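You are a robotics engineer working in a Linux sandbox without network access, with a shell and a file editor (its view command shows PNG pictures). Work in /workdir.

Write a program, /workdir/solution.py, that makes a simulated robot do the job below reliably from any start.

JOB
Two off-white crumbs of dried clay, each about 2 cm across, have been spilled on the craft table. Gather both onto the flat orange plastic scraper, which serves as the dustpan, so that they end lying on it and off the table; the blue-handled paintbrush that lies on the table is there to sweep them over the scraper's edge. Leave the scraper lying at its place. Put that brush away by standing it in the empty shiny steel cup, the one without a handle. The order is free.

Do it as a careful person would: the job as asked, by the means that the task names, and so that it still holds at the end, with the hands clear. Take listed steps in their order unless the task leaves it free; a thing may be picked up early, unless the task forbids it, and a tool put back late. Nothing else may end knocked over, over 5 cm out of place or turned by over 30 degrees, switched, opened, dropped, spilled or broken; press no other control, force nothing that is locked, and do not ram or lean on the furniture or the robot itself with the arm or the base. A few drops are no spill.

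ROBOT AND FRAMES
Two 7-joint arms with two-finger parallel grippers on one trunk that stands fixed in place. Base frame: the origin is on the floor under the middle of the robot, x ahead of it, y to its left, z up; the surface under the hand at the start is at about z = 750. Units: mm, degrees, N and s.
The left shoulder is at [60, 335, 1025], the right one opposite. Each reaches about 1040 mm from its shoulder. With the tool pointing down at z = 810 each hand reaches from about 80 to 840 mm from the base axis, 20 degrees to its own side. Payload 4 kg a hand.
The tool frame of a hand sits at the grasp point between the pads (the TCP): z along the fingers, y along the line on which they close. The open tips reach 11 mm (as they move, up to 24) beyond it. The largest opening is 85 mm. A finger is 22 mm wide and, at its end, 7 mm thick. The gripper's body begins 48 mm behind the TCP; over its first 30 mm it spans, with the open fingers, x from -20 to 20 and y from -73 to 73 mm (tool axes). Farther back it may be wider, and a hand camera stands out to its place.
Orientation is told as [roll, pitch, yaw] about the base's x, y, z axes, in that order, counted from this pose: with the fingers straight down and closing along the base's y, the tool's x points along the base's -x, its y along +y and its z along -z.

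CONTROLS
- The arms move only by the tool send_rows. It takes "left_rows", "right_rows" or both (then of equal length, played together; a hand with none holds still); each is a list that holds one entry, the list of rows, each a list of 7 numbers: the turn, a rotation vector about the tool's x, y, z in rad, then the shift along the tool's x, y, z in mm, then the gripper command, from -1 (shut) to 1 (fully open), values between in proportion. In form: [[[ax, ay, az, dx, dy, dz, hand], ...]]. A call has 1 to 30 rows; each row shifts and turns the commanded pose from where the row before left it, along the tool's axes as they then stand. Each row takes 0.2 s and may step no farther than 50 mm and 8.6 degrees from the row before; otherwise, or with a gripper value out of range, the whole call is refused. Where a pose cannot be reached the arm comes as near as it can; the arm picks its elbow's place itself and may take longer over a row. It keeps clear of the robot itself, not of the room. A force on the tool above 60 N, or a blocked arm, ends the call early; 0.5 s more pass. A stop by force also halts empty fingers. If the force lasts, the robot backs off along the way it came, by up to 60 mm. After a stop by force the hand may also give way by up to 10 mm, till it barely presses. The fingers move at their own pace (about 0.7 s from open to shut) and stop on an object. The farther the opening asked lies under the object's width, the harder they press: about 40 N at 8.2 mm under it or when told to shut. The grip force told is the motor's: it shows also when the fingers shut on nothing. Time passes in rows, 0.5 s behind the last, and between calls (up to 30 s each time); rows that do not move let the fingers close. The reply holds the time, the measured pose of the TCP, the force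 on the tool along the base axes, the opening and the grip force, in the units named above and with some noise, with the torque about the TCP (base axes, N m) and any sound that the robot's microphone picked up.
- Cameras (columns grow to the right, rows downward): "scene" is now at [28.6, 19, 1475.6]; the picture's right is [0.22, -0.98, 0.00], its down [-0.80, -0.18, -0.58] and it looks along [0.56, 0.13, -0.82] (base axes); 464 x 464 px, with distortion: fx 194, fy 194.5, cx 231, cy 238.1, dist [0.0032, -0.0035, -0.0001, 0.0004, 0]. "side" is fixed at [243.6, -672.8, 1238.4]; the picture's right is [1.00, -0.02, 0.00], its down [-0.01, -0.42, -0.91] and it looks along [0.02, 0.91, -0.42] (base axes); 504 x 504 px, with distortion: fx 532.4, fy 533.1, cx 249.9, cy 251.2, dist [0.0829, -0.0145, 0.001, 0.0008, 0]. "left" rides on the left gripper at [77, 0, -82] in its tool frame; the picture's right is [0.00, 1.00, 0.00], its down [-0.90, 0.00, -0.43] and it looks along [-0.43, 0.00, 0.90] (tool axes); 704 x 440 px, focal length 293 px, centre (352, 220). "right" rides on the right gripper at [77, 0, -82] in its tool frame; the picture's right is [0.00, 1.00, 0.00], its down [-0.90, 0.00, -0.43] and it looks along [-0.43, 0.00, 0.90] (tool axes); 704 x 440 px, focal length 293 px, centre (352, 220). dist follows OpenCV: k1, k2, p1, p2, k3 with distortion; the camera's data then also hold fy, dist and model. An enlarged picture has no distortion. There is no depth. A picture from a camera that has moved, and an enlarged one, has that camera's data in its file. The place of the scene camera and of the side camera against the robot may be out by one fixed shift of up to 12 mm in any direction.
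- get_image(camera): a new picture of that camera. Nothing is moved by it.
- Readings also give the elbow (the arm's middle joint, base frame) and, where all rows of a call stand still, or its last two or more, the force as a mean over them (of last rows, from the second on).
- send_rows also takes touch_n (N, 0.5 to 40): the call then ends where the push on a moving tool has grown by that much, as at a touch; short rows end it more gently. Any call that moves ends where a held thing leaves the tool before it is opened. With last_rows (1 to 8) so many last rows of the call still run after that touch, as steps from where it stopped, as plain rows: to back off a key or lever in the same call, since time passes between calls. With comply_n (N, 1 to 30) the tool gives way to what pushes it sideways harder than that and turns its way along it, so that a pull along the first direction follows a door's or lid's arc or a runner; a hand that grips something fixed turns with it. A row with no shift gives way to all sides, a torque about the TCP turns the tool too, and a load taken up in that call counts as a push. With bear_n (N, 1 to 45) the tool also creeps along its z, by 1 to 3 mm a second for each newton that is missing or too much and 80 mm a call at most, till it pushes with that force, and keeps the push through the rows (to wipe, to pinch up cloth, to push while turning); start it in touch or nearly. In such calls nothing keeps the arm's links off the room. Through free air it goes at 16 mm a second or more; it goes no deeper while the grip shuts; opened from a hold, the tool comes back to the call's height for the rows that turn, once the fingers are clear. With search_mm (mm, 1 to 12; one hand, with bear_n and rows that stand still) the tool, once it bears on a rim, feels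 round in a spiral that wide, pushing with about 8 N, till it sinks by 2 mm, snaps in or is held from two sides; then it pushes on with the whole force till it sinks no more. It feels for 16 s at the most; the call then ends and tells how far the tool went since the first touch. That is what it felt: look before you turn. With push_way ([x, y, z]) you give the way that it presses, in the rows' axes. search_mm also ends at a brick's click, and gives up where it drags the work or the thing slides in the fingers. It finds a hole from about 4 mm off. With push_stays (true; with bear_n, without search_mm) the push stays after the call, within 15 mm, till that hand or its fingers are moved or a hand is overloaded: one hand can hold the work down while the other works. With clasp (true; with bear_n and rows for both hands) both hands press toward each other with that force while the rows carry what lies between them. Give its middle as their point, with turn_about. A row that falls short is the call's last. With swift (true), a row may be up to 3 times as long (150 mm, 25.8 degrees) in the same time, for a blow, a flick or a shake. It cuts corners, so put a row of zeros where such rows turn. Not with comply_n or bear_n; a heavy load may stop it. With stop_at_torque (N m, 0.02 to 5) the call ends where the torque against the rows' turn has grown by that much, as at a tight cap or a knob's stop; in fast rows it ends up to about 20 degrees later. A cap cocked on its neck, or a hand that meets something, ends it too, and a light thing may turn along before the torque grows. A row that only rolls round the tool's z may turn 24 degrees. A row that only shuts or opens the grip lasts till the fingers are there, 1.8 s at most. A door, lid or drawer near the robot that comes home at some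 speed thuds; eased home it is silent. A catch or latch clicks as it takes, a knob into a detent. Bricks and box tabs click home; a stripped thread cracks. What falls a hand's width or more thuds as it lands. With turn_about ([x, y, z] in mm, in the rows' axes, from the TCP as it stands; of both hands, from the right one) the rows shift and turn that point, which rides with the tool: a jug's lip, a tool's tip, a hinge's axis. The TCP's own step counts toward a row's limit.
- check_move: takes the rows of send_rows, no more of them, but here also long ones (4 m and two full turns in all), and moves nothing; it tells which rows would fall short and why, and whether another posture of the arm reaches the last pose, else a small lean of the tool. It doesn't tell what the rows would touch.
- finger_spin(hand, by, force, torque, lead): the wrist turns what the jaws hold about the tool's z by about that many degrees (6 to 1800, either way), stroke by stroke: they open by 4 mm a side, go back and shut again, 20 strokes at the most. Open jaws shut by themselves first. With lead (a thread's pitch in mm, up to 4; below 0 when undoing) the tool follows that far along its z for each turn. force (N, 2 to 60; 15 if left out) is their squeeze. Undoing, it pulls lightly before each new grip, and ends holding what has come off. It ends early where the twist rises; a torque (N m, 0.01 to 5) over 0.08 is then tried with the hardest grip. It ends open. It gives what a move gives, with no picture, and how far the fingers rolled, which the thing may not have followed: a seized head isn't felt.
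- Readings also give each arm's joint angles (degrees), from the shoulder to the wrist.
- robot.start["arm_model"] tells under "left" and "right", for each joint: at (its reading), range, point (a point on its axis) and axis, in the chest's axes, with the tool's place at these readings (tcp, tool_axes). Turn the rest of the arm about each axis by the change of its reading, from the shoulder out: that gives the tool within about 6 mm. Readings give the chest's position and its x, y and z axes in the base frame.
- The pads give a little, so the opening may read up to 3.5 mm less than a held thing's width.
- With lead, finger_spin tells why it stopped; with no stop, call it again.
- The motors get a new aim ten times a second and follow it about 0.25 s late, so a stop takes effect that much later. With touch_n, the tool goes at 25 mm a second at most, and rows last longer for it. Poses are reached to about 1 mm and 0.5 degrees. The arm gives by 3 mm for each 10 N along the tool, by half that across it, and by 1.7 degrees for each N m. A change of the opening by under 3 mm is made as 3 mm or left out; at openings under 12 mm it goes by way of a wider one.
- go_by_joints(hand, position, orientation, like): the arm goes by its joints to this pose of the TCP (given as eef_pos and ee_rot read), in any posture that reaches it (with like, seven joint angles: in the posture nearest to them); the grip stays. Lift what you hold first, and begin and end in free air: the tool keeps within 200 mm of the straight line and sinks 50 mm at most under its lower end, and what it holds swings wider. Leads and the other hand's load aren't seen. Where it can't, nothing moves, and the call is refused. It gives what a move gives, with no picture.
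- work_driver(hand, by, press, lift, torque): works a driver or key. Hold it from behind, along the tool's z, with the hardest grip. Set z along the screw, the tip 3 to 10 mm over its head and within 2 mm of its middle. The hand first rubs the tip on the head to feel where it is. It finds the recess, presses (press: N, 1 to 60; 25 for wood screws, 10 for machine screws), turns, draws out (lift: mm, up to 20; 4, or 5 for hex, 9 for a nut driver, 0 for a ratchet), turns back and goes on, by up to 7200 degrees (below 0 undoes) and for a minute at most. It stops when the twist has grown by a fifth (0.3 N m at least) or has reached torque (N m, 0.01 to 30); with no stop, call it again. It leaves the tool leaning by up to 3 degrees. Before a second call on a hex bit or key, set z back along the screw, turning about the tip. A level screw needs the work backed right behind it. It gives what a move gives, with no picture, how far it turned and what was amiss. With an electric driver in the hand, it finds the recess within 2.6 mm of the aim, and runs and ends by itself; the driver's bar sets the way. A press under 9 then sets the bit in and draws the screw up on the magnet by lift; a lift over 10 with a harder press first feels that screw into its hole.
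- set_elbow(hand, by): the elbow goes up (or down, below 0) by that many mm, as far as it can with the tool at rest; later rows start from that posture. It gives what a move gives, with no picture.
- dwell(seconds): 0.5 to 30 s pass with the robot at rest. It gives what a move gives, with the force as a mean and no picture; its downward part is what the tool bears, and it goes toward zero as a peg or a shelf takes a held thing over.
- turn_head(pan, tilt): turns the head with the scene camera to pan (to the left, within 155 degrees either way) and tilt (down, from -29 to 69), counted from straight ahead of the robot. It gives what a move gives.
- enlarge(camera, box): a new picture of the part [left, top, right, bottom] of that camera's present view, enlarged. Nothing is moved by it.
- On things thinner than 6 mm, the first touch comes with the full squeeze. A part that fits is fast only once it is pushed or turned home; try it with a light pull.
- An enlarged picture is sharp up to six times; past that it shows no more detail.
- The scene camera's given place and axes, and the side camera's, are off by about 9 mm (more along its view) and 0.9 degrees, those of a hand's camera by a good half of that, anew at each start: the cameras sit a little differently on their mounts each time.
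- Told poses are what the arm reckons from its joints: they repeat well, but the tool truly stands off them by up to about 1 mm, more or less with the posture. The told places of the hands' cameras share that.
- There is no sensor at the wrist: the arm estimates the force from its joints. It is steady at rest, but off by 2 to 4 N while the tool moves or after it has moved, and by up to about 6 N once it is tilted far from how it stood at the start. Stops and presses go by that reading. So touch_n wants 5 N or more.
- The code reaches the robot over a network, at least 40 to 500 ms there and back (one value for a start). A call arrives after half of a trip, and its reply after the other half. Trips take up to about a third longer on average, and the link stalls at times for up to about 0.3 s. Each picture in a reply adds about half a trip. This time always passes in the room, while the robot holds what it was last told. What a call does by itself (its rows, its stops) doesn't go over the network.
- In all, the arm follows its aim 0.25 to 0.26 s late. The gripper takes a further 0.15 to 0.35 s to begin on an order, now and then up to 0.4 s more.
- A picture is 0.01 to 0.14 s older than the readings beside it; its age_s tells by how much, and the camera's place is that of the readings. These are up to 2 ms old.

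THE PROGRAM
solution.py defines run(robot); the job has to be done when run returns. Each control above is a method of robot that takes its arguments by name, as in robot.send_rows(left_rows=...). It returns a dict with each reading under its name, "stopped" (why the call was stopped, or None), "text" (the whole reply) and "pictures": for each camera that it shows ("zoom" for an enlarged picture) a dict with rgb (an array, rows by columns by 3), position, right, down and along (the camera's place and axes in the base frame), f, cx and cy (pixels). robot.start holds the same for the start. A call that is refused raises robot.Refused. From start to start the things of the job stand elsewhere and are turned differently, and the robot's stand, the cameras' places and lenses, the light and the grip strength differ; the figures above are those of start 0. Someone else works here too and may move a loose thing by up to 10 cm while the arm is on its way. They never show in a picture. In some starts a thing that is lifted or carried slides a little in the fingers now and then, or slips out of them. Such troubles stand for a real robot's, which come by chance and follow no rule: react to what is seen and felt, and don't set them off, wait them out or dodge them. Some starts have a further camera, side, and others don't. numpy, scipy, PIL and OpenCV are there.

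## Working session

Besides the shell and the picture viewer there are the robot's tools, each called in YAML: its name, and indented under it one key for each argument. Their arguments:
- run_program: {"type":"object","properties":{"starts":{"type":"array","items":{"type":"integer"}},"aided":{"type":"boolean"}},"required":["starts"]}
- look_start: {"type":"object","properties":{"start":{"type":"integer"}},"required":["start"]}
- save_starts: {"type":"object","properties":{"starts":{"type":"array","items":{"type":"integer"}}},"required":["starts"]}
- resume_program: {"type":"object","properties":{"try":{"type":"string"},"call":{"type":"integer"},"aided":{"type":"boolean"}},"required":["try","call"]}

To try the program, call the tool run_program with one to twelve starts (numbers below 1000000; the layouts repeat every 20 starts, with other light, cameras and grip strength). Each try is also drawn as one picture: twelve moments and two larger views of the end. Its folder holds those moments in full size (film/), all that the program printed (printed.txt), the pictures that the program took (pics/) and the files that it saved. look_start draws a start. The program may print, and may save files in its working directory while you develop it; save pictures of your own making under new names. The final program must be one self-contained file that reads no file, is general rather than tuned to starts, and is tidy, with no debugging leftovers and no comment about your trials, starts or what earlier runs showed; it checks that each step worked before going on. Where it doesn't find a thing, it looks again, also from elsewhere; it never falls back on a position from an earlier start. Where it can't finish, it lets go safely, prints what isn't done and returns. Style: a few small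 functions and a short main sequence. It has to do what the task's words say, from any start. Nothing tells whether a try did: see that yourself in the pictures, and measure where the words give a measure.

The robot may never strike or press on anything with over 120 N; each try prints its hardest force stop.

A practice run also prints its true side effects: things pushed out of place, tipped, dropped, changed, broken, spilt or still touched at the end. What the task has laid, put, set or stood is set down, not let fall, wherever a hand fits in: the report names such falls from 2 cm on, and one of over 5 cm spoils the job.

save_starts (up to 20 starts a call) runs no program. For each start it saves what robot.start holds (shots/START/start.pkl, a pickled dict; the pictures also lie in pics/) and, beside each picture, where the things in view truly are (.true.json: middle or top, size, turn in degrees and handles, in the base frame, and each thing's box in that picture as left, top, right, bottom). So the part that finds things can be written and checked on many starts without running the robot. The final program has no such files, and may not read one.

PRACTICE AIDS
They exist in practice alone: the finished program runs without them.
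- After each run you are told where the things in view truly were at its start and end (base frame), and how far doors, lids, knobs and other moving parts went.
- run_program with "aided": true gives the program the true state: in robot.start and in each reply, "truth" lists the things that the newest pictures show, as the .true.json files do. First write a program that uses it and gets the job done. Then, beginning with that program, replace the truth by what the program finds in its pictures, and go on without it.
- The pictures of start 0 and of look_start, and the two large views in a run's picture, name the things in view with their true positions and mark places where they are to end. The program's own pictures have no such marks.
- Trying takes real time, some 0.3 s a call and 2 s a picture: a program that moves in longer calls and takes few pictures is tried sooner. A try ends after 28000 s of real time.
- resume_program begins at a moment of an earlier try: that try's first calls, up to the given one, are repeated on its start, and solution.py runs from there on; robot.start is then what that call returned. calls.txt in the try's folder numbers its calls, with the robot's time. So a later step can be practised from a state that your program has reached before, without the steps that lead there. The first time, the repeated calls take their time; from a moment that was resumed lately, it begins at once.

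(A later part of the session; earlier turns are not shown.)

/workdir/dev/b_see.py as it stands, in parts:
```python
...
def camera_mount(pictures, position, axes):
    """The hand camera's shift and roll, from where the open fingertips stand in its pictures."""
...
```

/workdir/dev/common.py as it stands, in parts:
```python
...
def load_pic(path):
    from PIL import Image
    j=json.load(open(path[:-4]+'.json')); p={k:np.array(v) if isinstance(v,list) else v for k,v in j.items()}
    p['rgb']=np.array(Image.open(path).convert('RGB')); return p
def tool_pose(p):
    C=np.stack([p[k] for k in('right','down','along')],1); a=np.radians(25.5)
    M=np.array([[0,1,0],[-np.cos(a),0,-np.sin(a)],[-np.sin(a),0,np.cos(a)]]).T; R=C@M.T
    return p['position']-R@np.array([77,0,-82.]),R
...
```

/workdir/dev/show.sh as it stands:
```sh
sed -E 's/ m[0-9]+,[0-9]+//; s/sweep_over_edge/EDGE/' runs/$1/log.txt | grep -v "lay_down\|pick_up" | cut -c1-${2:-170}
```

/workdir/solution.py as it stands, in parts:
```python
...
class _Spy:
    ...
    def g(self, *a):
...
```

save_starts:
  starts: [100021,100022,100023,100024,100025,100026,100027,100028,100029,100030,100031,100032,100033,100034,100035,100036,100037,100038,100039,100040]

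```text
shots/100021: start.pkl, pics/000_scene.true.json, pics/000_right.true.json, pics/000_left.true.json, pics/000_side.true.json
shots/100022: start.pkl, pics/000_scene.true.json, pics/000_right.true.json, pics/000_left.true.json, pics/000_side.true.json
shots/100023: start.pkl, pics/000_scene.true.json, pics/000_right.true.json, pics/000_left.true.json, pics/000_side.true.json
shots/100024: start.pkl, pics/000_scene.true.json, pics/000_right.true.json, pics/000_left.true.json, pics/000_side.true.json
shots/100025: start.pkl, pics/000_scene.true.json, pics/000_right.true.json, pics/000_left.true.json, pics/000_side.true.json
shots/100026: start.pkl, pics/000_scene.true.json, pics/000_right.true.json, pics/000_left.true.json, pics/000_side.true.json
shots/100027: start.pkl, pics/000_scene.true.json, pics/000_right.true.json, pics/000_left.true.json, pics/000_side.true.json
shots/100028: start.pkl, pics/000_scene.true.json, pics/000_right.true.json, pics/000_left.true.json, pics/000_side.true.json
shots/100029: start.pkl, pics/000_scene.true.json, pics/000_right.true.json, pics/000_left.true.json, pics/000_side.true.json
shots/100030: start.pkl, pics/000_scene.true.json, pics/000_right.true.json, pics/000_left.true.json, pics/000_side.true.json
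shots/100031: start.pkl, pics/000_scene.true.json, pics/000_right.true.json, pics/000_left.true.json, pics/000_side.true.json
shots/100032: start.pkl, pics/000_scene.true.json, pics/000_right.true.json, pics/000_left.true.json, pics/000_side.true.json
shots/100033: start.pkl, pics/000_scene.true.json, pics/000_right.true.json, pics/000_left.true.json, pics/000_side.true.json
shots/100034: start.pkl, pics/000_scene.true.json, pics/000_right.true.json, pics/000_left.true.json, pics/000_side.true.json
shots/100035: start.pkl, pics/000_scene.true.json, pics/000_right.true.json, pics/000_left.true.json, pics/000_side.true.json
shots/100036: start.pkl, pics/000_scene.true.json, pics/000_right.true.json, pics/000_left.true.json, pics/000_side.true.json
shots/100037: start.pkl, pics/000_scene.true.json, pics/000_right.true.json, pics/000_left.true.json, pics/000_side.true.json
shots/100038: start.pkl, pics/000_scene.true.json, pics/000_right.true.json, pics/000_left.true.json, pics/000_side.true.json
shots/100039: start.pkl, pics/000_scene.true.json, pics/000_right.true.json, pics/000_left.true.json, pics/000_side.true.json
shots/100040: start.pkl, pics/000_scene.true.json, pics/000_right.true.json, pics/000_left.true.json, pics/000_side.true.json
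```

save_starts:
  starts: [100041,100042,100043,100044,100045,100046,100047,100048,100049,100050,100051,100052,100053,100054,100055,100056,100057,100058,100059,100060]

```text
shots/100041: start.pkl, pics/000_scene.true.json, pics/000_right.true.json, pics/000_left.true.json, pics/000_side.true.json
shots/100042: start.pkl, pics/000_scene.true.json, pics/000_right.true.json, pics/000_left.true.json, pics/000_side.true.json
shots/100043: start.pkl, pics/000_scene.true.json, pics/000_right.true.json, pics/000_left.true.json, pics/000_side.true.json
shots/100044: start.pkl, pics/000_scene.true.json, pics/000_right.true.json, pics/000_left.true.json, pics/000_side.true.json
shots/100045: start.pkl, pics/000_scene.true.json, pics/000_right.true.json, pics/000_left.true.json, pics/000_side.true.json
shots/100046: start.pkl, pics/000_scene.true.json, pics/000_right.true.json, pics/000_left.true.json, pics/000_side.true.json
shots/100047: start.pkl, pics/000_scene.true.json, pics/000_right.true.json, pics/000_left.true.json, pics/000_side.true.json
shots/100048: start.pkl, pics/000_scene.true.json, pics/000_right.true.json, pics/000_left.true.json, pics/000_side.true.json
shots/100049: start.pkl, pics/000_scene.true.json, pics/000_right.true.json, pics/000_left.true.json, pics/000_side.true.json
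shots/100050: start.pkl, pics/000_scene.true.json, pics/000_right.true.json, pics/000_left.true.json, pics/000_side.true.json
shots/100051: start.pkl, pics/000_scene.true.json, pics/000_right.true.json, pics/000_left.true.json, pics/000_side.true.json
shots/100052: start.pkl, pics/000_scene.true.json, pics/000_right.true.json, pics/000_left.true.json, pics/000_side.true.json
shots/100053: start.pkl, pics/000_scene.true.json, pics/000_right.true.json, pics/000_left.true.json, pics/000_side.true.json
shots/100054: start.pkl, pics/000_scene.true.json, pics/000_right.true.json, pics/000_left.true.json, pics/000_side.true.json
shots/100055: start.pkl, pics/000_scene.true.json, pics/000_right.true.json, pics/000_left.true.json, pics/000_side.true.json
shots/100056: start.pkl, pics/000_scene.true.json, pics/000_right.true.json, pics/000_left.true.json, pics/000_side.true.json
shots/100057: start.pkl, pics/000_scene.true.json, pics/000_right.true.json, pics/000_left.true.json, pics/000_side.true.json
shots/100058: start.pkl, pics/000_scene.true.json, pics/000_right.true.json, pics/000_left.true.json, pics/000_side.true.json
shots/100059: start.pkl, pics/000_scene.true.json, pics/000_right.true.json, pics/000_left.true.json, pics/000_side.true.json
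shots/100060: start.pkl, pics/000_scene.true.json, pics/000_right.true.json, pics/000_left.true.json, pics/000_side.true.json
```

save_starts:
  starts: [100061,100062,100063,100064,100065,100066,100067,100068,100069,100070,100071,100072,100073,100074,100075,100076,100077,100078,100079,100080]

```text
shots/100061: start.pkl, pics/000_scene.true.json, pics/000_right.true.json, pics/000_left.true.json, pics/000_side.true.json
shots/100062: start.pkl, pics/000_scene.true.json, pics/000_right.true.json, pics/000_left.true.json, pics/000_side.true.json
shots/100063: start.pkl, pics/000_scene.true.json, pics/000_right.true.json, pics/000_left.true.json, pics/000_side.true.json
shots/100064: start.pkl, pics/000_scene.true.json, pics/000_right.true.json, pics/000_left.true.json, pics/000_side.true.json
shots/100065: start.pkl, pics/000_scene.true.json, pics/000_right.true.json, pics/000_left.true.json, pics/000_side.true.json
shots/100066: start.pkl, pics/000_scene.true.json, pics/000_right.true.json, pics/000_left.true.json, pics/000_side.true.json
shots/100067: start.pkl, pics/000_scene.true.json, pics/000_right.true.json, pics/000_left.true.json, pics/000_side.true.json
shots/100068: start.pkl, pics/000_scene.true.json, pics/000_right.true.json, pics/000_left.true.json, pics/000_side.true.json
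shots/100069: start.pkl, pics/000_scene.true.json, pics/000_right.true.json, pics/000_left.true.json, pics/000_side.true.json
shots/100070: start.pkl, pics/000_scene.true.json, pics/000_right.true.json, pics/000_left.true.json, pics/000_side.true.json
shots/100071: start.pkl, pics/000_scene.true.json, pics/000_right.true.json, pics/000_left.true.json, pics/000_side.true.json
shots/100072: start.pkl, pics/000_scene.true.json, pics/000_right.true.json, pics/000_left.true.json, pics/000_side.true.json
shots/100073: start.pkl, pics/000_scene.true.json, pics/000_right.true.json, pics/000_left.true.json, pics/000_side.true.json
shots/100074: start.pkl, pics/000_scene.true.json, pics/000_right.true.json, pics/000_left.true.json, pics/000_side.true.json
shots/100075: start.pkl, pics/000_scene.true.json, pics/000_right.true.json, pics/000_left.true.json, pics/000_side.true.json
shots/100076: start.pkl, pics/000_scene.true.json, pics/000_right.true.json, pics/000_left.true.json, pics/000_side.true.json
shots/100077: start.pkl, pics/000_scene.true.json, pics/000_right.true.json, pics/000_left.true.json, pics/000_side.true.json
shots/100078: start.pkl, pics/000_scene.true.json, pics/000_right.true.json, pics/000_left.true.json, pics/000_side.true.json
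shots/100079: start.pkl, pics/000_scene.true.json, pics/000_right.true.json, pics/000_left.true.json, pics/000_side.true.json
shots/100080: start.pkl, pics/000_scene.true.json, pics/000_right.true.json, pics/000_left.true.json, pics/000_side.true.json
```

save_starts:
  starts: [100081,100082,100083,100084,100085,100086,100087,100088,100089,100090,100091,100092,100093,100094,100095,100096,100097,100098,100099,100100]

```text
shots/100081: start.pkl, pics/000_scene.true.json, pics/000_right.true.json, pics/000_left.true.json, pics/000_side.true.json
shots/100082: start.pkl, pics/000_scene.true.json, pics/000_right.true.json, pics/000_left.true.json, pics/000_side.true.json
shots/100083: start.pkl, pics/000_scene.true.json, pics/000_right.true.json, pics/000_left.true.json, pics/000_side.true.json
shots/100084: start.pkl, pics/000_scene.true.json, pics/000_right.true.json, pics/000_left.true.json, pics/000_side.true.json
shots/100085: start.pkl, pics/000_scene.true.json, pics/000_right.true.json, pics/000_left.true.json, pics/000_side.true.json
shots/100086: start.pkl, pics/000_scene.true.json, pics/000_right.true.json, pics/000_left.true.json, pics/000_side.true.json
shots/100087: start.pkl, pics/000_scene.true.json, pics/000_right.true.json, pics/000_left.true.json, pics/000_side.true.json
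shots/100088: start.pkl, pics/000_scene.true.json, pics/000_right.true.json, pics/000_left.true.json, pics/000_side.true.json
shots/100089: start.pkl, pics/000_scene.true.json, pics/000_right.true.json, pics/000_left.true.json, pics/000_side.true.json
shots/100090: start.pkl, pics/000_scene.true.json, pics/000_right.true.json, pics/000_left.true.json, pics/000_side.true.json
shots/100091: start.pkl, pics/000_scene.true.json, pics/000_right.true.json, pics/000_left.true.json, pics/000_side.true.json
shots/100092: start.pkl, pics/000_scene.true.json, pics/000_right.true.json, pics/000_left.true.json, pics/000_side.true.json
shots/100093: start.pkl, pics/000_scene.true.json, pics/000_right.true.json, pics/000_left.true.json, pics/000_side.true.json
shots/100094: start.pkl, pics/000_scene.true.json, pics/000_right.true.json, pics/000_left.true.json, pics/000_side.true.json
shots/100095: start.pkl, pics/000_scene.true.json, pics/000_right.true.json, pics/000_left.true.json, pics/000_side.true.json
shots/100096: start.pkl, pics/000_scene.true.json, pics/000_right.true.json, pics/000_left.true.json, pics/000_side.true.json
shots/100097: start.pkl, pics/000_scene.true.json, pics/000_right.true.json, pics/000_left.true.json, pics/000_side.true.json
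shots/100098: start.pkl, pics/000_scene.true.json, pics/000_right.true.json, pics/000_left.true.json, pics/000_side.true.json
shots/100099: start.pkl, pics/000_scene.true.json, pics/000_right.true.json, pics/000_left.true.json, pics/000_side.true.json
shots/100100: start.pkl, pics/000_scene.true.json, pics/000_right.true.json, pics/000_left.true.json, pics/000_side.true.json
```

save_starts:
  starts: [100101,100102,100103,100104,100105,100106,100107,100108,100109,100110,100111,100112,100113,100114,100115,100116,100117,100118,100119,100120]

```text
shots/100101: start.pkl, pics/000_scene.true.json, pics/000_right.true.json, pics/000_left.true.json, pics/000_side.true.json
shots/100102: start.pkl, pics/000_scene.true.json, pics/000_right.true.json, pics/000_left.true.json, pics/000_side.true.json
shots/100103: start.pkl, pics/000_scene.true.json, pics/000_right.true.json, pics/000_left.true.json, pics/000_side.true.json
shots/100104: start.pkl, pics/000_scene.true.json, pics/000_right.true.json, pics/000_left.true.json, pics/000_side.true.json
shots/100105: start.pkl, pics/000_scene.true.json, pics/000_right.true.json, pics/000_left.true.json, pics/000_side.true.json
shots/100106: start.pkl, pics/000_scene.true.json, pics/000_right.true.json, pics/000_left.true.json, pics/000_side.true.json
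shots/100107: start.pkl, pics/000_scene.true.json, pics/000_right.true.json, pics/000_left.true.json, pics/000_side.true.json
shots/100108: start.pkl, pics/000_scene.true.json, pics/000_right.true.json, pics/000_left.true.json, pics/000_side.true.json
shots/100109: start.pkl, pics/000_scene.true.json, pics/000_right.true.json, pics/000_left.true.json, pics/000_side.true.json
shots/100110: start.pkl, pics/000_scene.true.json, pics/000_right.true.json, pics/000_left.true.json, pics/000_side.true.json
shots/100111: start.pkl, pics/000_scene.true.json, pics/000_right.true.json, pics/000_left.true.json, pics/000_side.true.json
shots/100112: start.pkl, pics/000_scene.true.json, pics/000_right.true.json, pics/000_left.true.json, pics/000_side.true.json
shots/100113: start.pkl, pics/000_scene.true.json, pics/000_right.true.json, pics/000_left.true.json, pics/000_side.true.json
shots/100114: start.pkl, pics/000_scene.true.json, pics/000_right.true.json, pics/000_left.true.json, pics/000_side.true.json
shots/100115: start.pkl, pics/000_scene.true.json, pics/000_right.true.json, pics/000_left.true.json, pics/000_side.true.json
shots/100116: start.pkl, pics/000_scene.true.json, pics/000_right.true.json, pics/000_left.true.json, pics/000_side.true.json
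shots/100117: start.pkl, pics/000_scene.true.json, pics/000_right.true.json, pics/000_left.true.json, pics/000_side.true.json
shots/100118: start.pkl, pics/000_scene.true.json, pics/000_right.true.json, pics/000_left.true.json, pics/000_side.true.json
shots/100119: start.pkl, pics/000_scene.true.json, pics/000_right.true.json, pics/000_left.true.json, pics/000_side.true.json
shots/100120: start.pkl, pics/000_scene.true.json, pics/000_right.true.json, pics/000_left.true.json, pics/000_side.true.json
```

```bash
cd /workdir && ls shots | wc -l && wc -l solution.py && grep -n "MOUNT_PLAY" dev/a_base.py dev/b_see.py && ls runs | tail -2
cat > dev/t43.py <<'E'
exec(open('/workdir/dev/common.py').read())
def feats(path):
    p=load_pic(path); im=p['rgb'].astype(np.float32); g=im.mean(2)
    bright=np.percentile(g,75)
    L=np.log(im+10); pale=(g>np.percentile(g,60))
    rb=L[...,0]-L[...,2]; 
    # colour cast from the dark fingers' light faces and the palest pixels
    sel=pale&(rb<np.percentile(rb[pale],25)); cast=np.median(rb[sel]); gcast=np.median((L[...,1]-(L[...,0]+L[...,2])/2)[sel])
    hp=g-cv2.blur(g,(3,3)); noise=np.median(np.abs(hp[pale]))/bright*100
    d1=np.abs(np.diff(g,axis=1)); d4=np.abs(g[:,5:]-g[:,:-5]); sharp=np.percentile(d1,99.8)/np.percentile(d4,99.8)
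    try: m=camera_mount([p],*tool_pose(p))
    except Trouble: m=np.full(4,np.nan)
    return np.array([bright,cast,gcast,noise,sharp,*m[:3]])
names='bright cast gcast noise sharp mx my mz'.split()
old={}
for d in glob.glob('/workdir/runs/0[2-5]*_start*'):
    if int(d.split('/')[-1][:3])>=26:
        for h in ('left','right'):
            f=f'{d}/pics/000_{h}.png'; k=(int(d.split('start')[1]),h)
            if k not in old and os.path.exists(f): old[k]=feats(f)
new={(int(d.split('/')[-1]),h):feats(f'{d}/pics/000_{h}.png') for d in glob.glob('/workdir/shots/1[0-9][0-9][0-9][0-9][0-9]') for h in ('left','right')}
O=np.array(list(old.values()))
for i,n in enumerate(names):
    ks=sorted([k for k in new if np.isfinite(new[k][i])],key=lambda k:new[k][i])
    f=lambda k:'%d%s:%.2f'%(k[0],k[1][0],new[k][i])
    print(n,'tried pct 0,2,50,98,100:',' '.join('%.2f'%v for v in np.nanpercentile(O[:,i],[0,2,50,98,100])),'\n   low',*map(f,ks[:4]),'| high',*map(f,ks[-4:]))
E
python dev/t43.py
```

```text
140
1659 solution.py
dev/a_base.py:41:MOUNT_PLAY = (18.0, 18.0, 33.0, 3.0)    # the most that such a camera may be off: right, down, along, roll
dev/b_see.py:219:    if (np.abs(mount) > MOUNT_PLAY).any():
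057_start84216
057_start95017
bright tried pct 0,2,50,98,100: 136.00 138.33 171.50 205.92 221.67 
   low 100099l:124.33 100003l:127.67 100009l:131.67 100018r:135.00 | high 100089r:214.33 100037r:216.67 100104r:218.00 100016r:219.00
cast tried pct 0,2,50,98,100: 0.01 0.05 0.17 0.29 0.32 
   low 100085l:0.00 100090r:0.03 100048l:0.04 100085r:0.05 | high 100025l:0.27 100111l:0.27 100050l:0.28 100012l:0.28
gcast tried pct 0,2,50,98,100: -0.03 -0.02 0.00 0.03 0.05 
   low 100081r:-0.03 100091r:-0.02 100053l:-0.02 100100r:-0.02 | high 100014l:0.03 100039l:0.03 100010r:0.03 100098l:0.04
noise tried pct 0,2,50,98,100: 0.20 0.24 0.41 0.85 0.93 
   low 100049r:0.19 100017r:0.20 100038r:0.22 100099r:0.22 | high 100029l:0.85 100017l:0.89 100026l:0.89 100062l:1.01
sharp tried pct 0,2,50,98,100: 0.30 0.31 0.48 0.78 0.81 
   low 100080r:0.30 100081r:0.30 100102l:0.31 100099l:0.31 | high 100068r:0.81 100053l:0.81 100093l:0.82 100095r:0.82
mx tried pct 0,2,50,98,100: -13.63 -12.96 -0.06 10.55 12.31 
   low 100085r:-15.91 100062l:-14.76 100046l:-9.38 100086l:-7.75 | high 100071l:11.43 100110r:14.96 100041l:16.59 100024l:17.33
my tried pct 0,2,50,98,100: -7.72 -7.03 1.27 11.37 16.00 
   low 100018r:-8.54 100024l:-5.58 100048r:-2.69 100107l:-1.88 | high 100112r:14.01 100085r:16.01 100110r:17.85 100061r:17.95
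mz tried pct 0,2,50,98,100: -20.89 -16.74 0.71 32.56 32.60 
   low 100086l:-25.14 100110r:-23.49 100085r:-18.98 100018r:-18.60 | high 100046l:25.68 100116l:28.27 100112r:30.26 100016l:32.69
```

run_program:
  starts: [95017,592466,603571,100099,100003,100016,100104,100085,100012,100062,100080,100095]

```text
start 95017: the program ran to its end; ended at 312 s after 200 calls; force stops 0; side effects: none; picture: runs/064_start95017/film.png
truly, at the start (base frame, mm): blue paintbrush middle [312.0, -79.0, 754.0], turned -99.0 degrees; clay crumb middle [411.0, -24.0, 757.0], turned -151.0 degrees; orange plastic scraper middle [501.0, -49.0, 751.0], turned -7.0 degrees; clay crumb middle [271.0, -209.0, 756.0], turned 19.0 degrees; steel tool cup middle [460.0, 317.0, 795.0], turned -25.0 degrees; clay berry pot middle [613.0, -228.0, 775.0], turned 170.0 degrees; clay pebble pot middle [619.0, -284.0, 775.0], turned 130.0 degrees; checked drying tray middle [610.0, -240.0, 754.0], turned 90.0 degrees; crumpled tissue middle [632.0, 176.0, 760.0]; peach clay ball middle [612.0, 310.0, 765.0]; clay flower pot middle [625.0, -340.0, 775.0], turned 90.0 degrees; small wire coil middle [614.0, 308.0, 755.0], turned 90.0 degrees; white clay disc middle [648.0, 233.0, 754.0]
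truly, at the end (base frame, mm): blue paintbrush middle [456.0, 337.0, 825.0], turned 103.0 degrees; clay crumb middle [489.0, -49.0, 759.0], turned -105.0 degrees; orange plastic scraper middle [496.0, -51.0, 751.0], turned -7.0 degrees; clay crumb middle [461.0, -51.0, 758.0], turned -132.0 degrees; steel tool cup middle [460.0, 317.0, 795.0], turned -25.0 degrees; pink needle tool middle [300.0, 649.0, 753.0], turned 90.0 degrees; clear clay press plate middle [518.0, 625.0, 767.0], turned 98.0 degrees; grey work tile middle [550.0, -600.0, 753.0], turned 85.0 degrees; patterned mug middle [520.0, 463.0, 797.0], turned 150.0 degrees; unpainted puppy figurine middle [588.0, -450.0, 776.0], turned 100.0 degrees; thick wire coil middle [642.0, 682.0, 755.0], turned 90.0 degrees; sealed white clay pack middle [632.0, 519.0, 757.0]; white paint tube middle [540.0, 898.0, 751.0], turned 85.0 degrees; sky blue paint tube middle [579.0, 898.0, 751.0], turned 85.0 degrees
truly, parts that move: long-nose pliers handle turns from 0 (shut) to 14 (open) degrees: -0 at the start, -0 to -0 on the way, -0 at the end

start 592466: the program ran to its end; ended at 373 s after 272 calls; force stops 0; side effects: none; picture: runs/064_start592466/film.png
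truly, at the start (base frame, mm): blue paintbrush middle [366.0, 219.0, 754.0], turned 97.0 degrees; clay crumb middle [238.0, 39.0, 757.0], turned 176.0 degrees; orange plastic scraper middle [278.0, -201.0, 751.0], turned -18.0 degrees; clay crumb middle [268.0, 128.0, 756.0], turned 148.0 degrees; steel tool cup middle [475.0, 248.0, 795.0], turned 131.0 degrees; patterned mug middle [520.0, 414.0, 797.0], turned 150.0 degrees; clear clay press plate middle [518.0, 575.0, 767.0], turned 98.0 degrees; yellow clay punch middle [622.0, 328.0, 763.0], turned 90.0 degrees; sealed white clay pack middle [631.0, 470.0, 757.0]; red clay punch middle [627.0, 316.0, 763.0], turned 90.0 degrees; small clear box middle [625.0, 322.0, 759.0], turned 125.0 degrees; peach clay ball middle [612.0, 261.0, 765.0]
truly, at the end (base frame, mm): blue paintbrush middle [478.0, 269.0, 825.0], turned 76.0 degrees; clay crumb middle [275.0, -202.0, 759.0], turned -29.0 degrees; orange plastic scraper middle [278.0, -202.0, 751.0], turned -18.0 degrees; clay crumb middle [248.0, -190.0, 758.0], turned -5.0 degrees; steel tool cup middle [475.0, 248.0, 795.0], turned 131.0 degrees; pink needle tool middle [300.0, 599.0, 753.0], turned 90.0 degrees; clear clay press plate middle [518.0, 575.0, 767.0], turned 98.0 degrees; grey work tile middle [550.0, -650.0, 753.0], turned 85.0 degrees; unpainted puppy figurine middle [588.0, -500.0, 776.0], turned 100.0 degrees; patterned mug middle [520.0, 414.0, 797.0], turned 150.0 degrees; white paint tube middle [540.0, 848.0, 751.0], turned 85.0 degrees; thick wire coil middle [642.0, 632.0, 755.0], turned 90.0 degrees; sky blue paint tube middle [579.0, 848.0, 751.0], turned 85.0 degrees; sealed white clay pack middle [631.0, 470.0, 757.0]; cobalt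 paint tube middle [617.0, 848.0, 751.0], turned 85.0 degrees
truly, parts that move: long-nose pliers handle turns from 0 (shut) to 14 (open) degrees: -0 at the start, -0 to -0 on the way, -0 at the end; spray button slides from 0 (shut) to 4 (open) mm: -0 at the start, -0 to -0 on the way, -0 at the end

start 603571: the program ran to its end; ended at 941 s after 581 calls; force stops 0; side effects: none; picture: runs/064_start603571/film.png
truly, at the start (base frame, mm): blue paintbrush middle [323.0, 84.0, 754.0], turned 101.0 degrees; clay crumb middle [436.0, -118.0, 757.0], turned 171.0 degrees; orange plastic scraper middle [505.0, -215.0, 751.0], turned 3.0 degrees; clay crumb middle [481.0, -331.0, 756.0], turned 11.0 degrees; steel tool cup middle [552.0, 0.0, 795.0], turned 94.0 degrees; crumpled tissue middle [682.0, 76.0, 760.0]; white clay disc middle [698.0, 133.0, 754.0]; black saucepan middle [805.0, -121.0, 817.0], turned -36.0 degrees; peach clay ball middle [662.0, 211.0, 765.0]; small wire coil middle [664.0, 208.0, 755.0], turned 90.0 degrees; white tile middle [738.0, -78.0, 755.0], turned 93.0 degrees; spray button middle [849.0, 159.0, 849.0], slid to -0.0 (shut 0.0, open 4.0); clay berry pot middle [663.0, -328.0, 775.0], turned 170.0 degrees; clay pebble pot middle [669.0, -384.0, 775.0], turned 130.0 degrees; spray head middle [849.0, 159.0, 798.0], turned 90.0 degrees; red clay punch middle [677.0, 267.0, 763.0], turned 90.0 degrees
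truly, at the end (base frame, mm): blue paintbrush middle [574.0, 23.0, 837.0], turned 44.0 degrees; clay crumb middle [495.0, -214.0, 759.0], turned -109.0 degrees; orange plastic scraper middle [503.0, -214.0, 751.0], turned 6.0 degrees; clay crumb middle [471.0, -221.0, 758.0], turned -154.0 degrees; steel tool cup middle [552.0, 0.0, 795.0], turned 94.0 degrees; pink needle tool middle [350.0, 549.0, 753.0], turned 90.0 degrees; clear clay press plate middle [568.0, 525.0, 767.0], turned 98.0 degrees; grey work tile middle [600.0, -700.0, 753.0], turned 85.0 degrees; unpainted puppy figurine middle [638.0, -550.0, 776.0], turned 100.0 degrees; patterned mug middle [570.0, 364.0, 797.0], turned 150.0 degrees; thick wire coil middle [692.0, 582.0, 755.0], turned 90.0 degrees
truly, parts that move: spray button slides from 0 (shut) to 4 (open) mm: -0 at the start, -0 to -0 on the way, -0 at the end; long-nose pliers handle turns from 0 (shut) to 14 (open) degrees: -0 at the start, -0 to -0 on the way, -0 at the end

start 100099: the program ran to its end; ended at 364 s after 233 calls; force stops 0; side effects: none; picture: runs/064_start100099/film.png
truly, at the start (base frame, mm): blue paintbrush middle [359.0, 141.0, 754.0], turned 91.0 degrees; clay crumb middle [488.0, 199.0, 757.0], turned -147.0 degrees; orange plastic scraper middle [309.0, -187.0, 751.0], turned 123.0 degrees; clay crumb middle [261.0, 92.0, 756.0], turned 123.0 degrees; steel tool cup middle [549.0, 73.0, 795.0], turned 171.0 degrees; patterned mug middle [570.0, 413.0, 797.0], turned 150.0 degrees; peach clay ball middle [662.0, 260.0, 765.0]; small wire coil middle [664.0, 258.0, 755.0], turned 90.0 degrees; yellow clay punch middle [673.0, 328.0, 763.0], turned 90.0 degrees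; red clay punch middle [678.0, 316.0, 763.0], turned 90.0 degrees; small clear box middle [675.0, 322.0, 759.0], turned 125.0 degrees; white clay disc middle [698.0, 183.0, 754.0]; crumpled tissue middle [682.0, 126.0, 760.0]; short pink modelling tool middle [744.0, 262.0, 754.0], turned 96.0 degrees; long-nose pliers handle middle [724.0, 343.0, 755.0], turned to -0.0 degrees (shut 0.0, open 14.0); long-nose pliers middle [708.0, 380.0, 755.0], turned 2.0 degrees
truly, at the end (base frame, mm): blue paintbrush middle [577.0, 57.0, 837.0], turned -30.0 degrees; clay crumb middle [326.0, -221.0, 759.0], turned -81.0 degrees; orange plastic scraper middle [308.0, -189.0, 751.0], turned 122.0 degrees; clay crumb middle [313.0, -198.0, 758.0], turned -11.0 degrees; steel tool cup middle [550.0, 73.0, 795.0], turned 171.0 degrees; pink needle tool middle [350.0, 599.0, 753.0], turned 90.0 degrees; clear clay press plate middle [568.0, 575.0, 767.0], turned 98.0 degrees; grey work tile middle [600.0, -650.0, 753.0], turned 85.0 degrees; patterned mug middle [570.0, 413.0, 797.0], turned 150.0 degrees; unpainted puppy figurine middle [638.0, -500.0, 776.0], turned 100.0 degrees; white paint tube middle [590.0, 848.0, 751.0], turned 85.0 degrees; thick wire coil middle [692.0, 632.0, 755.0], turned 90.0 degrees
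truly, parts that move: long-nose pliers handle turns from 0 (shut) to 14 (open) degrees: -0 at the start, -0 to -0 on the way, -0 at the end; spray button slides from 0 (shut) to 4 (open) mm: -0 at the start, -0 to -0 on the way, -0 at the end

start 100003: the program ran to its end; ended at 312 s after 239 calls; force stops 0; side effects: none; picture: runs/064_start100003/film.png
truly, at the start (base frame, mm): blue paintbrush middle [361.0, 157.0, 754.0], turned 102.0 degrees; clay crumb middle [402.0, -7.0, 757.0], turned -130.0 degrees; orange plastic scraper middle [351.0, -318.0, 751.0], turned 134.0 degrees; clay crumb middle [523.0, -52.0, 756.0], turned 60.0 degrees; steel tool cup middle [462.0, 167.0, 795.0], turned -9.0 degrees; patterned mug middle [520.0, 364.0, 797.0], turned 150.0 degrees; peach clay ball middle [612.0, 211.0, 765.0]; clay berry pot middle [613.0, -328.0, 775.0], turned 170.0 degrees; small wire coil middle [614.0, 208.0, 755.0], turned 90.0 degrees; yellow clay punch middle [622.0, 278.0, 763.0], turned 90.0 degrees; red clay punch middle [627.0, 266.0, 763.0], turned 90.0 degrees; small clear box middle [625.0, 272.0, 759.0], turned 125.0 degrees; checked drying tray middle [610.0, -340.0, 754.0], turned 90.0 degrees; clay pebble pot middle [619.0, -384.0, 775.0], turned 130.0 degrees; white clay disc middle [648.0, 133.0, 754.0]; crumpled tissue middle [632.0, 76.0, 760.0]
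truly, at the end (base frame, mm): blue paintbrush middle [445.0, 194.0, 837.0], turned 119.0 degrees; clay crumb middle [373.0, -344.0, 759.0], turned -145.0 degrees; orange plastic scraper middle [352.0, -318.0, 751.0], turned 134.0 degrees; clay crumb middle [355.0, -324.0, 758.0], turned 8.0 degrees; steel tool cup middle [462.0, 167.0, 795.0], turned -9.0 degrees; pink needle tool middle [300.0, 549.0, 753.0], turned 90.0 degrees; clear clay press plate middle [518.0, 525.0, 767.0], turned 98.0 degrees; grey work tile middle [550.0, -700.0, 753.0], turned 85.0 degrees; unpainted puppy figurine middle [588.0, -550.0, 776.0], turned 100.0 degrees; white paint tube middle [540.0, 798.0, 751.0], turned 85.0 degrees; sky blue paint tube middle [579.0, 798.0, 751.0], turned 85.0 degrees; thick wire coil middle [642.0, 582.0, 755.0], turned 90.0 degrees; patterned mug middle [520.0, 364.0, 797.0], turned 150.0 degrees; cobalt paint tube middle [617.0, 798.0, 751.0], turned 85.0 degrees; clay flower pot middle [625.0, -440.0, 775.0], turned 90.0 degrees; lemon paint tube middle [540.0, 921.0, 751.0], turned 85.0 degrees
truly, parts that move: long-nose pliers handle turns from 0 (shut) to 14 (open) degrees: -0 at the start, -0 to -0 on the way, -0 at the end

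start 100016: the program ran to its end; ended at 416 s after 284 calls; force stops 0; side effects: none; picture: runs/064_start100016/film.png
truly, at the start (base frame, mm): blue paintbrush middle [390.0, 1.0, 754.0], turned 105.0 degrees; clay crumb middle [553.0, -271.0, 757.0], turned -112.0 degrees; orange plastic scraper middle [559.0, -65.0, 751.0], turned 171.0 degrees; clay crumb middle [250.0, -142.0, 756.0], turned -167.0 degrees; steel tool cup middle [485.0, 56.0, 795.0], turned 56.0 degrees; patterned mug middle [570.0, 363.0, 797.0], turned 150.0 degrees; peach clay ball middle [662.0, 210.0, 765.0]; small wire coil middle [664.0, 208.0, 755.0], turned 90.0 degrees; crumpled tissue middle [682.0, 76.0, 760.0]; white clay disc middle [698.0, 133.0, 754.0]; clay berry pot middle [663.0, -328.0, 775.0], turned 170.0 degrees; red clay punch middle [678.0, 266.0, 763.0], turned 90.0 degrees; yellow clay punch middle [673.0, 278.0, 763.0], turned 90.0 degrees
truly, at the end (base frame, mm): blue paintbrush middle [468.0, 83.0, 837.0], turned 121.0 degrees; clay crumb middle [562.0, -67.0, 759.0], turned -51.0 degrees; orange plastic scraper middle [559.0, -66.0, 751.0], turned 171.0 degrees; clay crumb middle [595.0, -67.0, 758.0], turned 32.0 degrees; steel tool cup middle [485.0, 56.0, 795.0], turned 56.0 degrees; pink needle tool middle [350.0, 549.0, 753.0], turned 90.0 degrees; clear clay press plate middle [568.0, 525.0, 767.0], turned 98.0 degrees; grey work tile middle [600.0, -700.0, 753.0], turned 85.0 degrees; unpainted puppy figurine middle [638.0, -550.0, 776.0], turned 100.0 degrees; white paint tube middle [590.0, 798.0, 751.0], turned 85.0 degrees; sky blue paint tube middle [629.0, 798.0, 751.0], turned 85.0 degrees; patterned mug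 middle [570.0, 363.0, 797.0], turned 150.0 degrees; thick wire coil middle [692.0, 582.0, 755.0], turned 90.0 degrees
truly, parts that move: long-nose pliers handle turns from 0 (shut) to 14 (open) degrees: -0 at the start, -0 to -0 on the way, -0 at the end

start 100104: the program ran to its end; ended at 349 s after 227 calls; force stops 0; side effects: none; picture: runs/064_start100104/film.png
truly, at the start (base frame, mm): blue paintbrush middle [577.0, 6.0, 754.0], turned 70.0 degrees; clay crumb middle [314.0, 57.0, 757.0], turned 78.0 degrees; orange plastic scraper middle [436.0, -269.0, 751.0], turned 164.0 degrees; clay crumb middle [423.0, -140.0, 756.0], turned -125.0 degrees; steel tool cup middle [494.0, 225.0, 795.0], turned 20.0 degrees; crumpled tissue middle [682.0, 176.0, 760.0]; peach clay ball middle [662.0, 311.0, 765.0]; white clay disc middle [698.0, 233.0, 754.0]; small wire coil middle [664.0, 308.0, 755.0], turned 90.0 degrees; black saucepan middle [805.0, -21.0, 817.0], turned -36.0 degrees; white tile middle [738.0, 22.0, 755.0], turned 93.0 degrees; clay berry pot middle [663.0, -228.0, 775.0], turned 170.0 degrees
truly, at the end (base frame, mm): blue paintbrush middle [479.0, 253.0, 837.0], turned 120.0 degrees; clay crumb middle [462.0, -271.0, 759.0], turned 57.0 degrees; orange plastic scraper middle [436.0, -269.0, 751.0], turned 164.0 degrees; clay crumb middle [440.0, -271.0, 758.0], turned -57.0 degrees; steel tool cup middle [494.0, 225.0, 795.0], turned 20.0 degrees; pink needle tool middle [350.0, 649.0, 753.0], turned 90.0 degrees; clear clay press plate middle [568.0, 625.0, 767.0], turned 98.0 degrees; grey work tile middle [600.0, -600.0, 753.0], turned 85.0 degrees; patterned mug middle [570.0, 464.0, 797.0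], turned 150.0 degrees; unpainted puppy figurine middle [638.0, -450.0, 776.0], turned 100.0 degrees; thick wire coil middle [692.0, 682.0, 755.0], turned 90.0 degrees; sealed white clay pack middle [681.0, 520.0, 757.0]
truly, parts that move: long-nose pliers handle turns from 0 (shut) to 14 (open) degrees: -0 at the start, -0 to -0 on the way, -0 at the end

start 100085: the program ran to its end; ended at 331 s after 227 calls; force stops 0; side effects: none; picture: runs/064_start100085/film.png
truly, at the start (base frame, mm): blue paintbrush middle [279.0, 219.0, 754.0], turned 120.0 degrees; clay crumb middle [392.0, 72.0, 757.0], turned -134.0 degrees; orange plastic scraper middle [344.0, -42.0, 751.0], turned 161.0 degrees; clay crumb middle [297.0, -143.0, 756.0], turned -104.0 degrees; steel tool cup middle [415.0, 193.0, 795.0], turned 90.0 degrees; patterned mug middle [520.0, 463.0, 797.0], turned 150.0 degrees; clay berry pot middle [613.0, -228.0, 775.0], turned 170.0 degrees; peach clay ball middle [612.0, 310.0, 765.0]; black saucepan middle [755.0, -21.0, 817.0], turned -36.0 degrees; checked drying tray middle [610.0, -240.0, 754.0], turned 90.0 degrees; small wire coil middle [614.0, 308.0, 755.0], turned 90.0 degrees; yellow clay punch middle [623.0, 378.0, 763.0], turned 90.0 degrees; red clay punch middle [628.0, 366.0, 763.0], turned 90.0 degrees; clay pebble pot middle [619.0, -284.0, 775.0], turned 130.0 degrees; small clear box middle [625.0, 372.0, 759.0], turned 125.0 degrees; white tile middle [688.0, 22.0, 755.0], turned 93.0 degrees
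truly, at the end (base frame, mm): blue paintbrush middle [392.0, 215.0, 837.0], turned 135.0 degrees; clay crumb middle [350.0, -48.0, 759.0], turned -118.0 degrees; orange plastic scraper middle [345.0, -44.0, 751.0], turned 161.0 degrees; clay crumb middle [377.0, -61.0, 758.0], turned -126.0 degrees; steel tool cup middle [415.0, 193.0, 795.0], turned 90.0 degrees; pink needle tool middle [300.0, 649.0, 753.0], turned 90.0 degrees; clear clay press plate middle [518.0, 625.0, 767.0], turned 98.0 degrees; grey work tile middle [550.0, -600.0, 753.0], turned 85.0 degrees; patterned mug middle [520.0, 463.0, 797.0], turned 150.0 degrees; unpainted puppy figurine middle [588.0, -450.0, 776.0], turned 100.0 degrees; thick wire coil middle [642.0, 682.0, 755.0], turned 90.0 degrees; sealed white clay pack middle [632.0, 519.0, 757.0]; white paint tube middle [540.0, 898.0, 751.0], turned 85.0 degrees; sky blue paint tube middle [579.0, 898.0, 751.0], turned 85.0 degrees
truly, parts that move: long-nose pliers handle turns from 0 (shut) to 14 (open) degrees: -0 at the start, -0 to -0 on the way, -0 at the end

start 100012: the program ran to its end; ended at 349 s after 249 calls; force stops 0; side effects: none; picture: runs/064_start100012/film.png
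truly, at the start (base frame, mm): blue paintbrush middle [506.0, -321.0, 754.0], turned -97.0 degrees; clay crumb middle [528.0, 182.0, 757.0], turned -56.0 degrees; orange plastic scraper middle [324.0, -356.0, 751.0], turned -122.0 degrees; clay crumb middle [311.0, -26.0, 756.0], turned -2.0 degrees; steel tool cup middle [607.0, 214.0, 795.0], turned 94.0 degrees; clay berry pot middle [713.0, -278.0, 775.0], turned 170.0 degrees; clay pebble pot middle [719.0, -334.0, 775.0], turned 130.0 degrees; checked drying tray middle [710.0, -290.0, 754.0], turned 90.0 degrees; clay flower pot middle [725.0, -390.0, 775.0], turned 90.0 degrees; unpainted puppy figurine middle [688.0, -500.0, 776.0], turned 100.0 degrees; crumpled tissue middle [732.0, 126.0, 760.0]; peach clay ball middle [712.0, 261.0, 765.0]; small wire coil middle [714.0, 258.0, 755.0], turned 90.0 degrees
truly, at the end (base frame, mm): blue paintbrush middle [611.0, 234.0, 825.0], turned 75.0 degrees; clay crumb middle [343.0, -326.0, 759.0], turned 12.0 degrees; orange plastic scraper middle [324.0, -356.0, 751.0], turned -122.0 degrees; clay crumb middle [327.0, -354.0, 758.0], turned -49.0 degrees; steel tool cup middle [607.0, 214.0, 795.0], turned 94.0 degrees; pink needle tool middle [400.0, 599.0, 753.0], turned 90.0 degrees; clear clay press plate middle [618.0, 575.0, 767.0], turned 98.0 degrees; grey work tile middle [650.0, -650.0, 753.0], turned 85.0 degrees; patterned mug middle [620.0, 414.0, 797.0], turned 150.0 degrees
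truly, parts that move: long-nose pliers handle turns from 0 (shut) to 14 (open) degrees: -0 at the start, -0 to -0 on the way, -0 at the end; spray button slides from 0 (shut) to 4 (open) mm: -0 at the start, -0 to -0 on the way, -0 at the end

start 100062: the program ran to its end; ended at 268 s after 202 calls; force stops 0; side effects: none; picture: runs/064_start100062/film.png
truly, at the start (base frame, mm): blue paintbrush middle [576.0, 43.0, 754.0], turned 101.0 degrees; clay crumb middle [309.0, 91.0, 757.0], turned 108.0 degrees; orange plastic scraper middle [380.0, -281.0, 751.0], turned -41.0 degrees; clay crumb middle [351.0, 143.0, 756.0], turned -150.0 degrees; steel tool cup middle [505.0, 199.0, 795.0], turned -3.0 degrees; peach clay ball middle [662.0, 310.0, 765.0]; patterned mug middle [570.0, 463.0, 797.0], turned 150.0 degrees; small wire coil middle [664.0, 308.0, 755.0], turned 90.0 degrees; crumpled tissue middle [682.0, 176.0, 760.0]; white clay disc middle [698.0, 233.0, 754.0]; red clay punch middle [678.0, 366.0, 763.0], turned 90.0 degrees; yellow clay punch middle [673.0, 378.0, 763.0], turned 90.0 degrees; small clear box middle [675.0, 372.0, 759.0], turned 125.0 degrees; short pink modelling tool middle [744.0, 312.0, 754.0], turned 96.0 degrees; long-nose pliers handle middle [724.0, 393.0, 755.0], turned to -0.0 degrees (shut 0.0, open 14.0); spray button middle [849.0, 258.0, 849.0], slid to -0.0 (shut 0.0, open 4.0)
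truly, at the end (base frame, mm): blue paintbrush middle [512.0, 230.0, 837.0], turned 75.0 degrees; clay crumb middle [372.0, -276.0, 759.0], turned 26.0 degrees; orange plastic scraper middle [382.0, -282.0, 751.0], turned -41.0 degrees; clay crumb middle [351.0, -267.0, 758.0], turned -151.0 degrees; steel tool cup middle [505.0, 199.0, 795.0], turned -3.0 degrees; pink needle tool middle [350.0, 649.0, 753.0], turned 90.0 degrees; clear clay press plate middle [568.0, 625.0, 767.0], turned 98.0 degrees; grey work tile middle [600.0, -600.0, 753.0], turned 85.0 degrees; patterned mug middle [570.0, 463.0, 797.0], turned 150.0 degrees; unpainted puppy figurine middle [638.0, -450.0, 776.0], turned 100.0 degrees; thick wire coil middle [692.0, 682.0, 755.0], turned 90.0 degrees
truly, parts that move: long-nose pliers handle turns from 0 (shut) to 14 (open) degrees: -0 at the start, -0 to -0 on the way, -0 at the end; spray button slides from 0 (shut) to 4 (open) mm: -0 at the start, -0 to -0 on the way, -0 at the end; round-nose pliers handle turns from 0 (shut) to 17 (open) degrees: -0 at the start, -0 to -0 on the way, -0 at the end

start 100080: the program ran to its end; ended at 312 s after 188 calls; force stops 0; side effects: none; picture: runs/064_start100080/film.png
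truly, at the start (base frame, mm): blue paintbrush middle [463.0, 31.0, 754.0], turned -80.0 degrees; clay crumb middle [350.0, 45.0, 757.0], turned -141.0 degrees; orange plastic scraper middle [351.0, -142.0, 751.0], turned 57.0 degrees; clay crumb middle [344.0, 93.0, 756.0], turned -99.0 degrees; steel tool cup middle [475.0, 196.0, 795.0], turned -116.0 degrees; clay berry pot middle [663.0, -228.0, 775.0], turned 170.0 degrees; checked drying tray middle [660.0, -240.0, 754.0], turned 90.0 degrees; clay pebble pot middle [669.0, -284.0, 775.0], turned 130.0 degrees; clay flower pot middle [675.0, -340.0, 775.0], turned 90.0 degrees; crumpled tissue middle [682.0, 176.0, 760.0]; peach clay ball middle [662.0, 310.0, 765.0]; black saucepan middle [805.0, -21.0, 817.0], turned -36.0 degrees; small wire coil middle [664.0, 308.0, 755.0], turned 90.0 degrees; patterned mug middle [570.0, 463.0, 797.0], turned 150.0 degrees
truly, at the end (base frame, mm): blue paintbrush middle [465.0, 215.0, 825.0], turned 116.0 degrees; clay crumb middle [347.0, -147.0, 759.0], turned -146.0 degrees; orange plastic scraper middle [351.0, -141.0, 751.0], turned 57.0 degrees; clay crumb middle [328.0, -163.0, 758.0], turned 101.0 degrees; steel tool cup middle [475.0, 197.0, 795.0], turned -116.0 degrees; pink needle tool middle [350.0, 649.0, 753.0], turned 90.0 degrees; clear clay press plate middle [568.0, 625.0, 767.0], turned 98.0 degrees; grey work tile middle [600.0, -600.0, 753.0], turned 85.0 degrees; patterned mug middle [570.0, 463.0, 797.0], turned 150.0 degrees; unpainted puppy figurine middle [638.0, -450.0, 776.0], turned 100.0 degrees; thick wire coil middle [692.0, 682.0, 755.0], turned 90.0 degrees
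truly, parts that move: long-nose pliers handle turns from 0 (shut) to 14 (open) degrees: -0 at the start, -0 to -0 on the way, -0 at the end

start 100095: the program ran to its end; ended at 422 s after 303 calls; force stops 0; side effects: none; picture: runs/064_start100095/film.png
truly, at the start (base frame, mm): blue paintbrush middle [567.0, 30.0, 754.0], turned 114.0 degrees; clay crumb middle [359.0, -43.0, 757.0], turned -152.0 degrees; orange plastic scraper middle [507.0, -402.0, 751.0], turned -70.0 degrees; clay crumb middle [328.0, -296.0, 756.0], turned 84.0 degrees; steel tool cup middle [570.0, 180.0, 795.0], turned 90.0 degrees; clay pebble pot middle [669.0, -334.0, 775.0], turned 130.0 degrees; clay berry pot middle [663.0, -278.0, 775.0], turned 170.0 degrees; clay flower pot middle [675.0, -390.0, 775.0], turned 90.0 degrees; unpainted puppy figurine middle [638.0, -500.0, 776.0], turned 100.0 degrees; checked drying tray middle [660.0, -290.0, 754.0], turned 90.0 degrees
truly, at the end (base frame, mm): blue paintbrush middle [590.0, 175.0, 825.0], turned -13.0 degrees; clay crumb middle [500.0, -377.0, 759.0], turned 160.0 degrees; orange plastic scraper middle [507.0, -401.0, 751.0], turned -70.0 degrees; clay crumb middle [506.0, -395.0, 758.0], turned -24.0 degrees; steel tool cup middle [570.0, 180.0, 795.0], turned 90.0 degrees; pink needle tool middle [350.0, 599.0, 753.0], turned 90.0 degrees; clear clay press plate middle [568.0, 575.0, 767.0], turned 98.0 degrees; grey work tile middle [600.0, -650.0, 753.0], turned 85.0 degrees; patterned mug middle [570.0, 414.0, 797.0], turned 150.0 degrees; unpainted puppy figurine middle [638.0, -500.0, 776.0], turned 100.0 degrees; thick wire coil middle [692.0, 632.0, 755.0], turned 90.0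 degrees
truly, parts that move: long-nose pliers handle turns from 0 (shut) to 14 (open) degrees: -0 at the start, -0 to -0 on the way, -0 at the end; round-nose pliers handle turns from 0 (shut) to 17 (open) degrees: -0 at the start, -0 to -0 on the way, -0 at the end; spray button slides from 0 (shut) to 4 (open) mm: -0 at the start, -0 to -0 on the way, -0 at the end
```

```bash
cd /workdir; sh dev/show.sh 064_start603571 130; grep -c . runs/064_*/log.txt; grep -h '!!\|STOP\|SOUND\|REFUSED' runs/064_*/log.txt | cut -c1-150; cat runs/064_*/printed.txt
```

```text
 40 #13 survey True (-13,97) (20,-118)
 83 #39 sweep r 437,-119>433,-216 s-1 r0  (-22,4) (15,-115)
116 #57 EDGE c242 r 434,-216>473,-217 s1 r-18  (29,44) (16,-115)
152 #86 sweep r 484,-173>411,-173 s-1 r0  (-44,52) (16,-115)
162 #94 sweep r 410,-169>435,-219 s1 r0  (-17,1) (18,-115)
180 #103 EDGE c291 r 438,-219>472,-217 s1 r-18 !! the left arm was stopped: it fell short
212 #118 survey True (-19,2) (17,-114)
252 #137 EDGE c266 r 438,-219>474,-218 s1 r-18  (-16,2) (13,-113) miss1
286 #155 shift_scraper c25 l [-6.2 69.7]  (-16,-64) (11,-179) miss1
333 #186 sweep r 442,-220>428,-158 s-1 r0  (-25,-0) (6,-177) miss1
409 #230 EDGE c191 l 426,-160>467,-155 s-1 r18  (34,36) (8,-177)
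454 #262 sweep l 480,-118>452,-108 s-1 r0  (7,48) (7,-178)
467 #273 sweep l 454,-108>424,-108 s-1 r0  (-22,50) (5,-179)
487 #285 sweep l 424,-108>431,-158 s-1 r0  (-24,1) (9,-179)
524 #306 EDGE c185 l 428,-156>468,-153 s-1 r18  (-16,1) (7,-177) miss1
588 #348 EDGE c232 l 437,-158>470,-155 s-1 r18  (18,-6) (6,-177)
629 #380 sweep l 473,-160>495,-152 s-1 r0  (41,2) (5,-176)
643 #388 sweep l 481,-332>444,-216 s-1 r-30  (41,2) (-18,-59)
649 #394 look_for [1]  (41,2) (-23,-59)
659 #401 sweep l 441,-219>434,-160 s-1 r-30  (41,2) (-19,-6)
698 #428 EDGE c280 l 436,-164>472,-156 s-1 r35  (37,-1) (-23,-7)
726 #446 shift_scraper c12 r [-4.5 39.7]  (37,-1) (-26,-46)
744 #456 sweep l 432,-167>430,-121 s-1 r0  (37,-1) (-23,-6)
780 #477 EDGE c250 l 428,-128>468,-117 s-1 r18  (38,0) (-13,2) miss1
844 #519 EDGE c199 l 438,-119>468,-117 s-1 r35  (38,0) (13,-4)
874 #537 shift_scraper c12 r [   1. -104.]  (38,0) (13,-4)
875 #540 look_for [0, 1]  (41,2) (17,-4)
932 #577 stand_brush l True 
941 #581 end; elbow off 173
runs/064_start100003/log.txt:23
runs/064_start100012/log.txt:24
runs/064_start100016/log.txt:24
runs/064_start100062/log.txt:20
runs/064_start100080/log.txt:20
runs/064_start100085/log.txt:23
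runs/064_start100095/log.txt:31
runs/064_start100099/log.txt:27
runs/064_start100104/log.txt:23
runs/064_start592466/log.txt:25
runs/064_start603571/log.txt:48
runs/064_start95017/log.txt:17
180 #103 sweep_over_edge c291 r 438,-219>472,-217 s1 r-18 !! the left arm was stopped: it fell short
```

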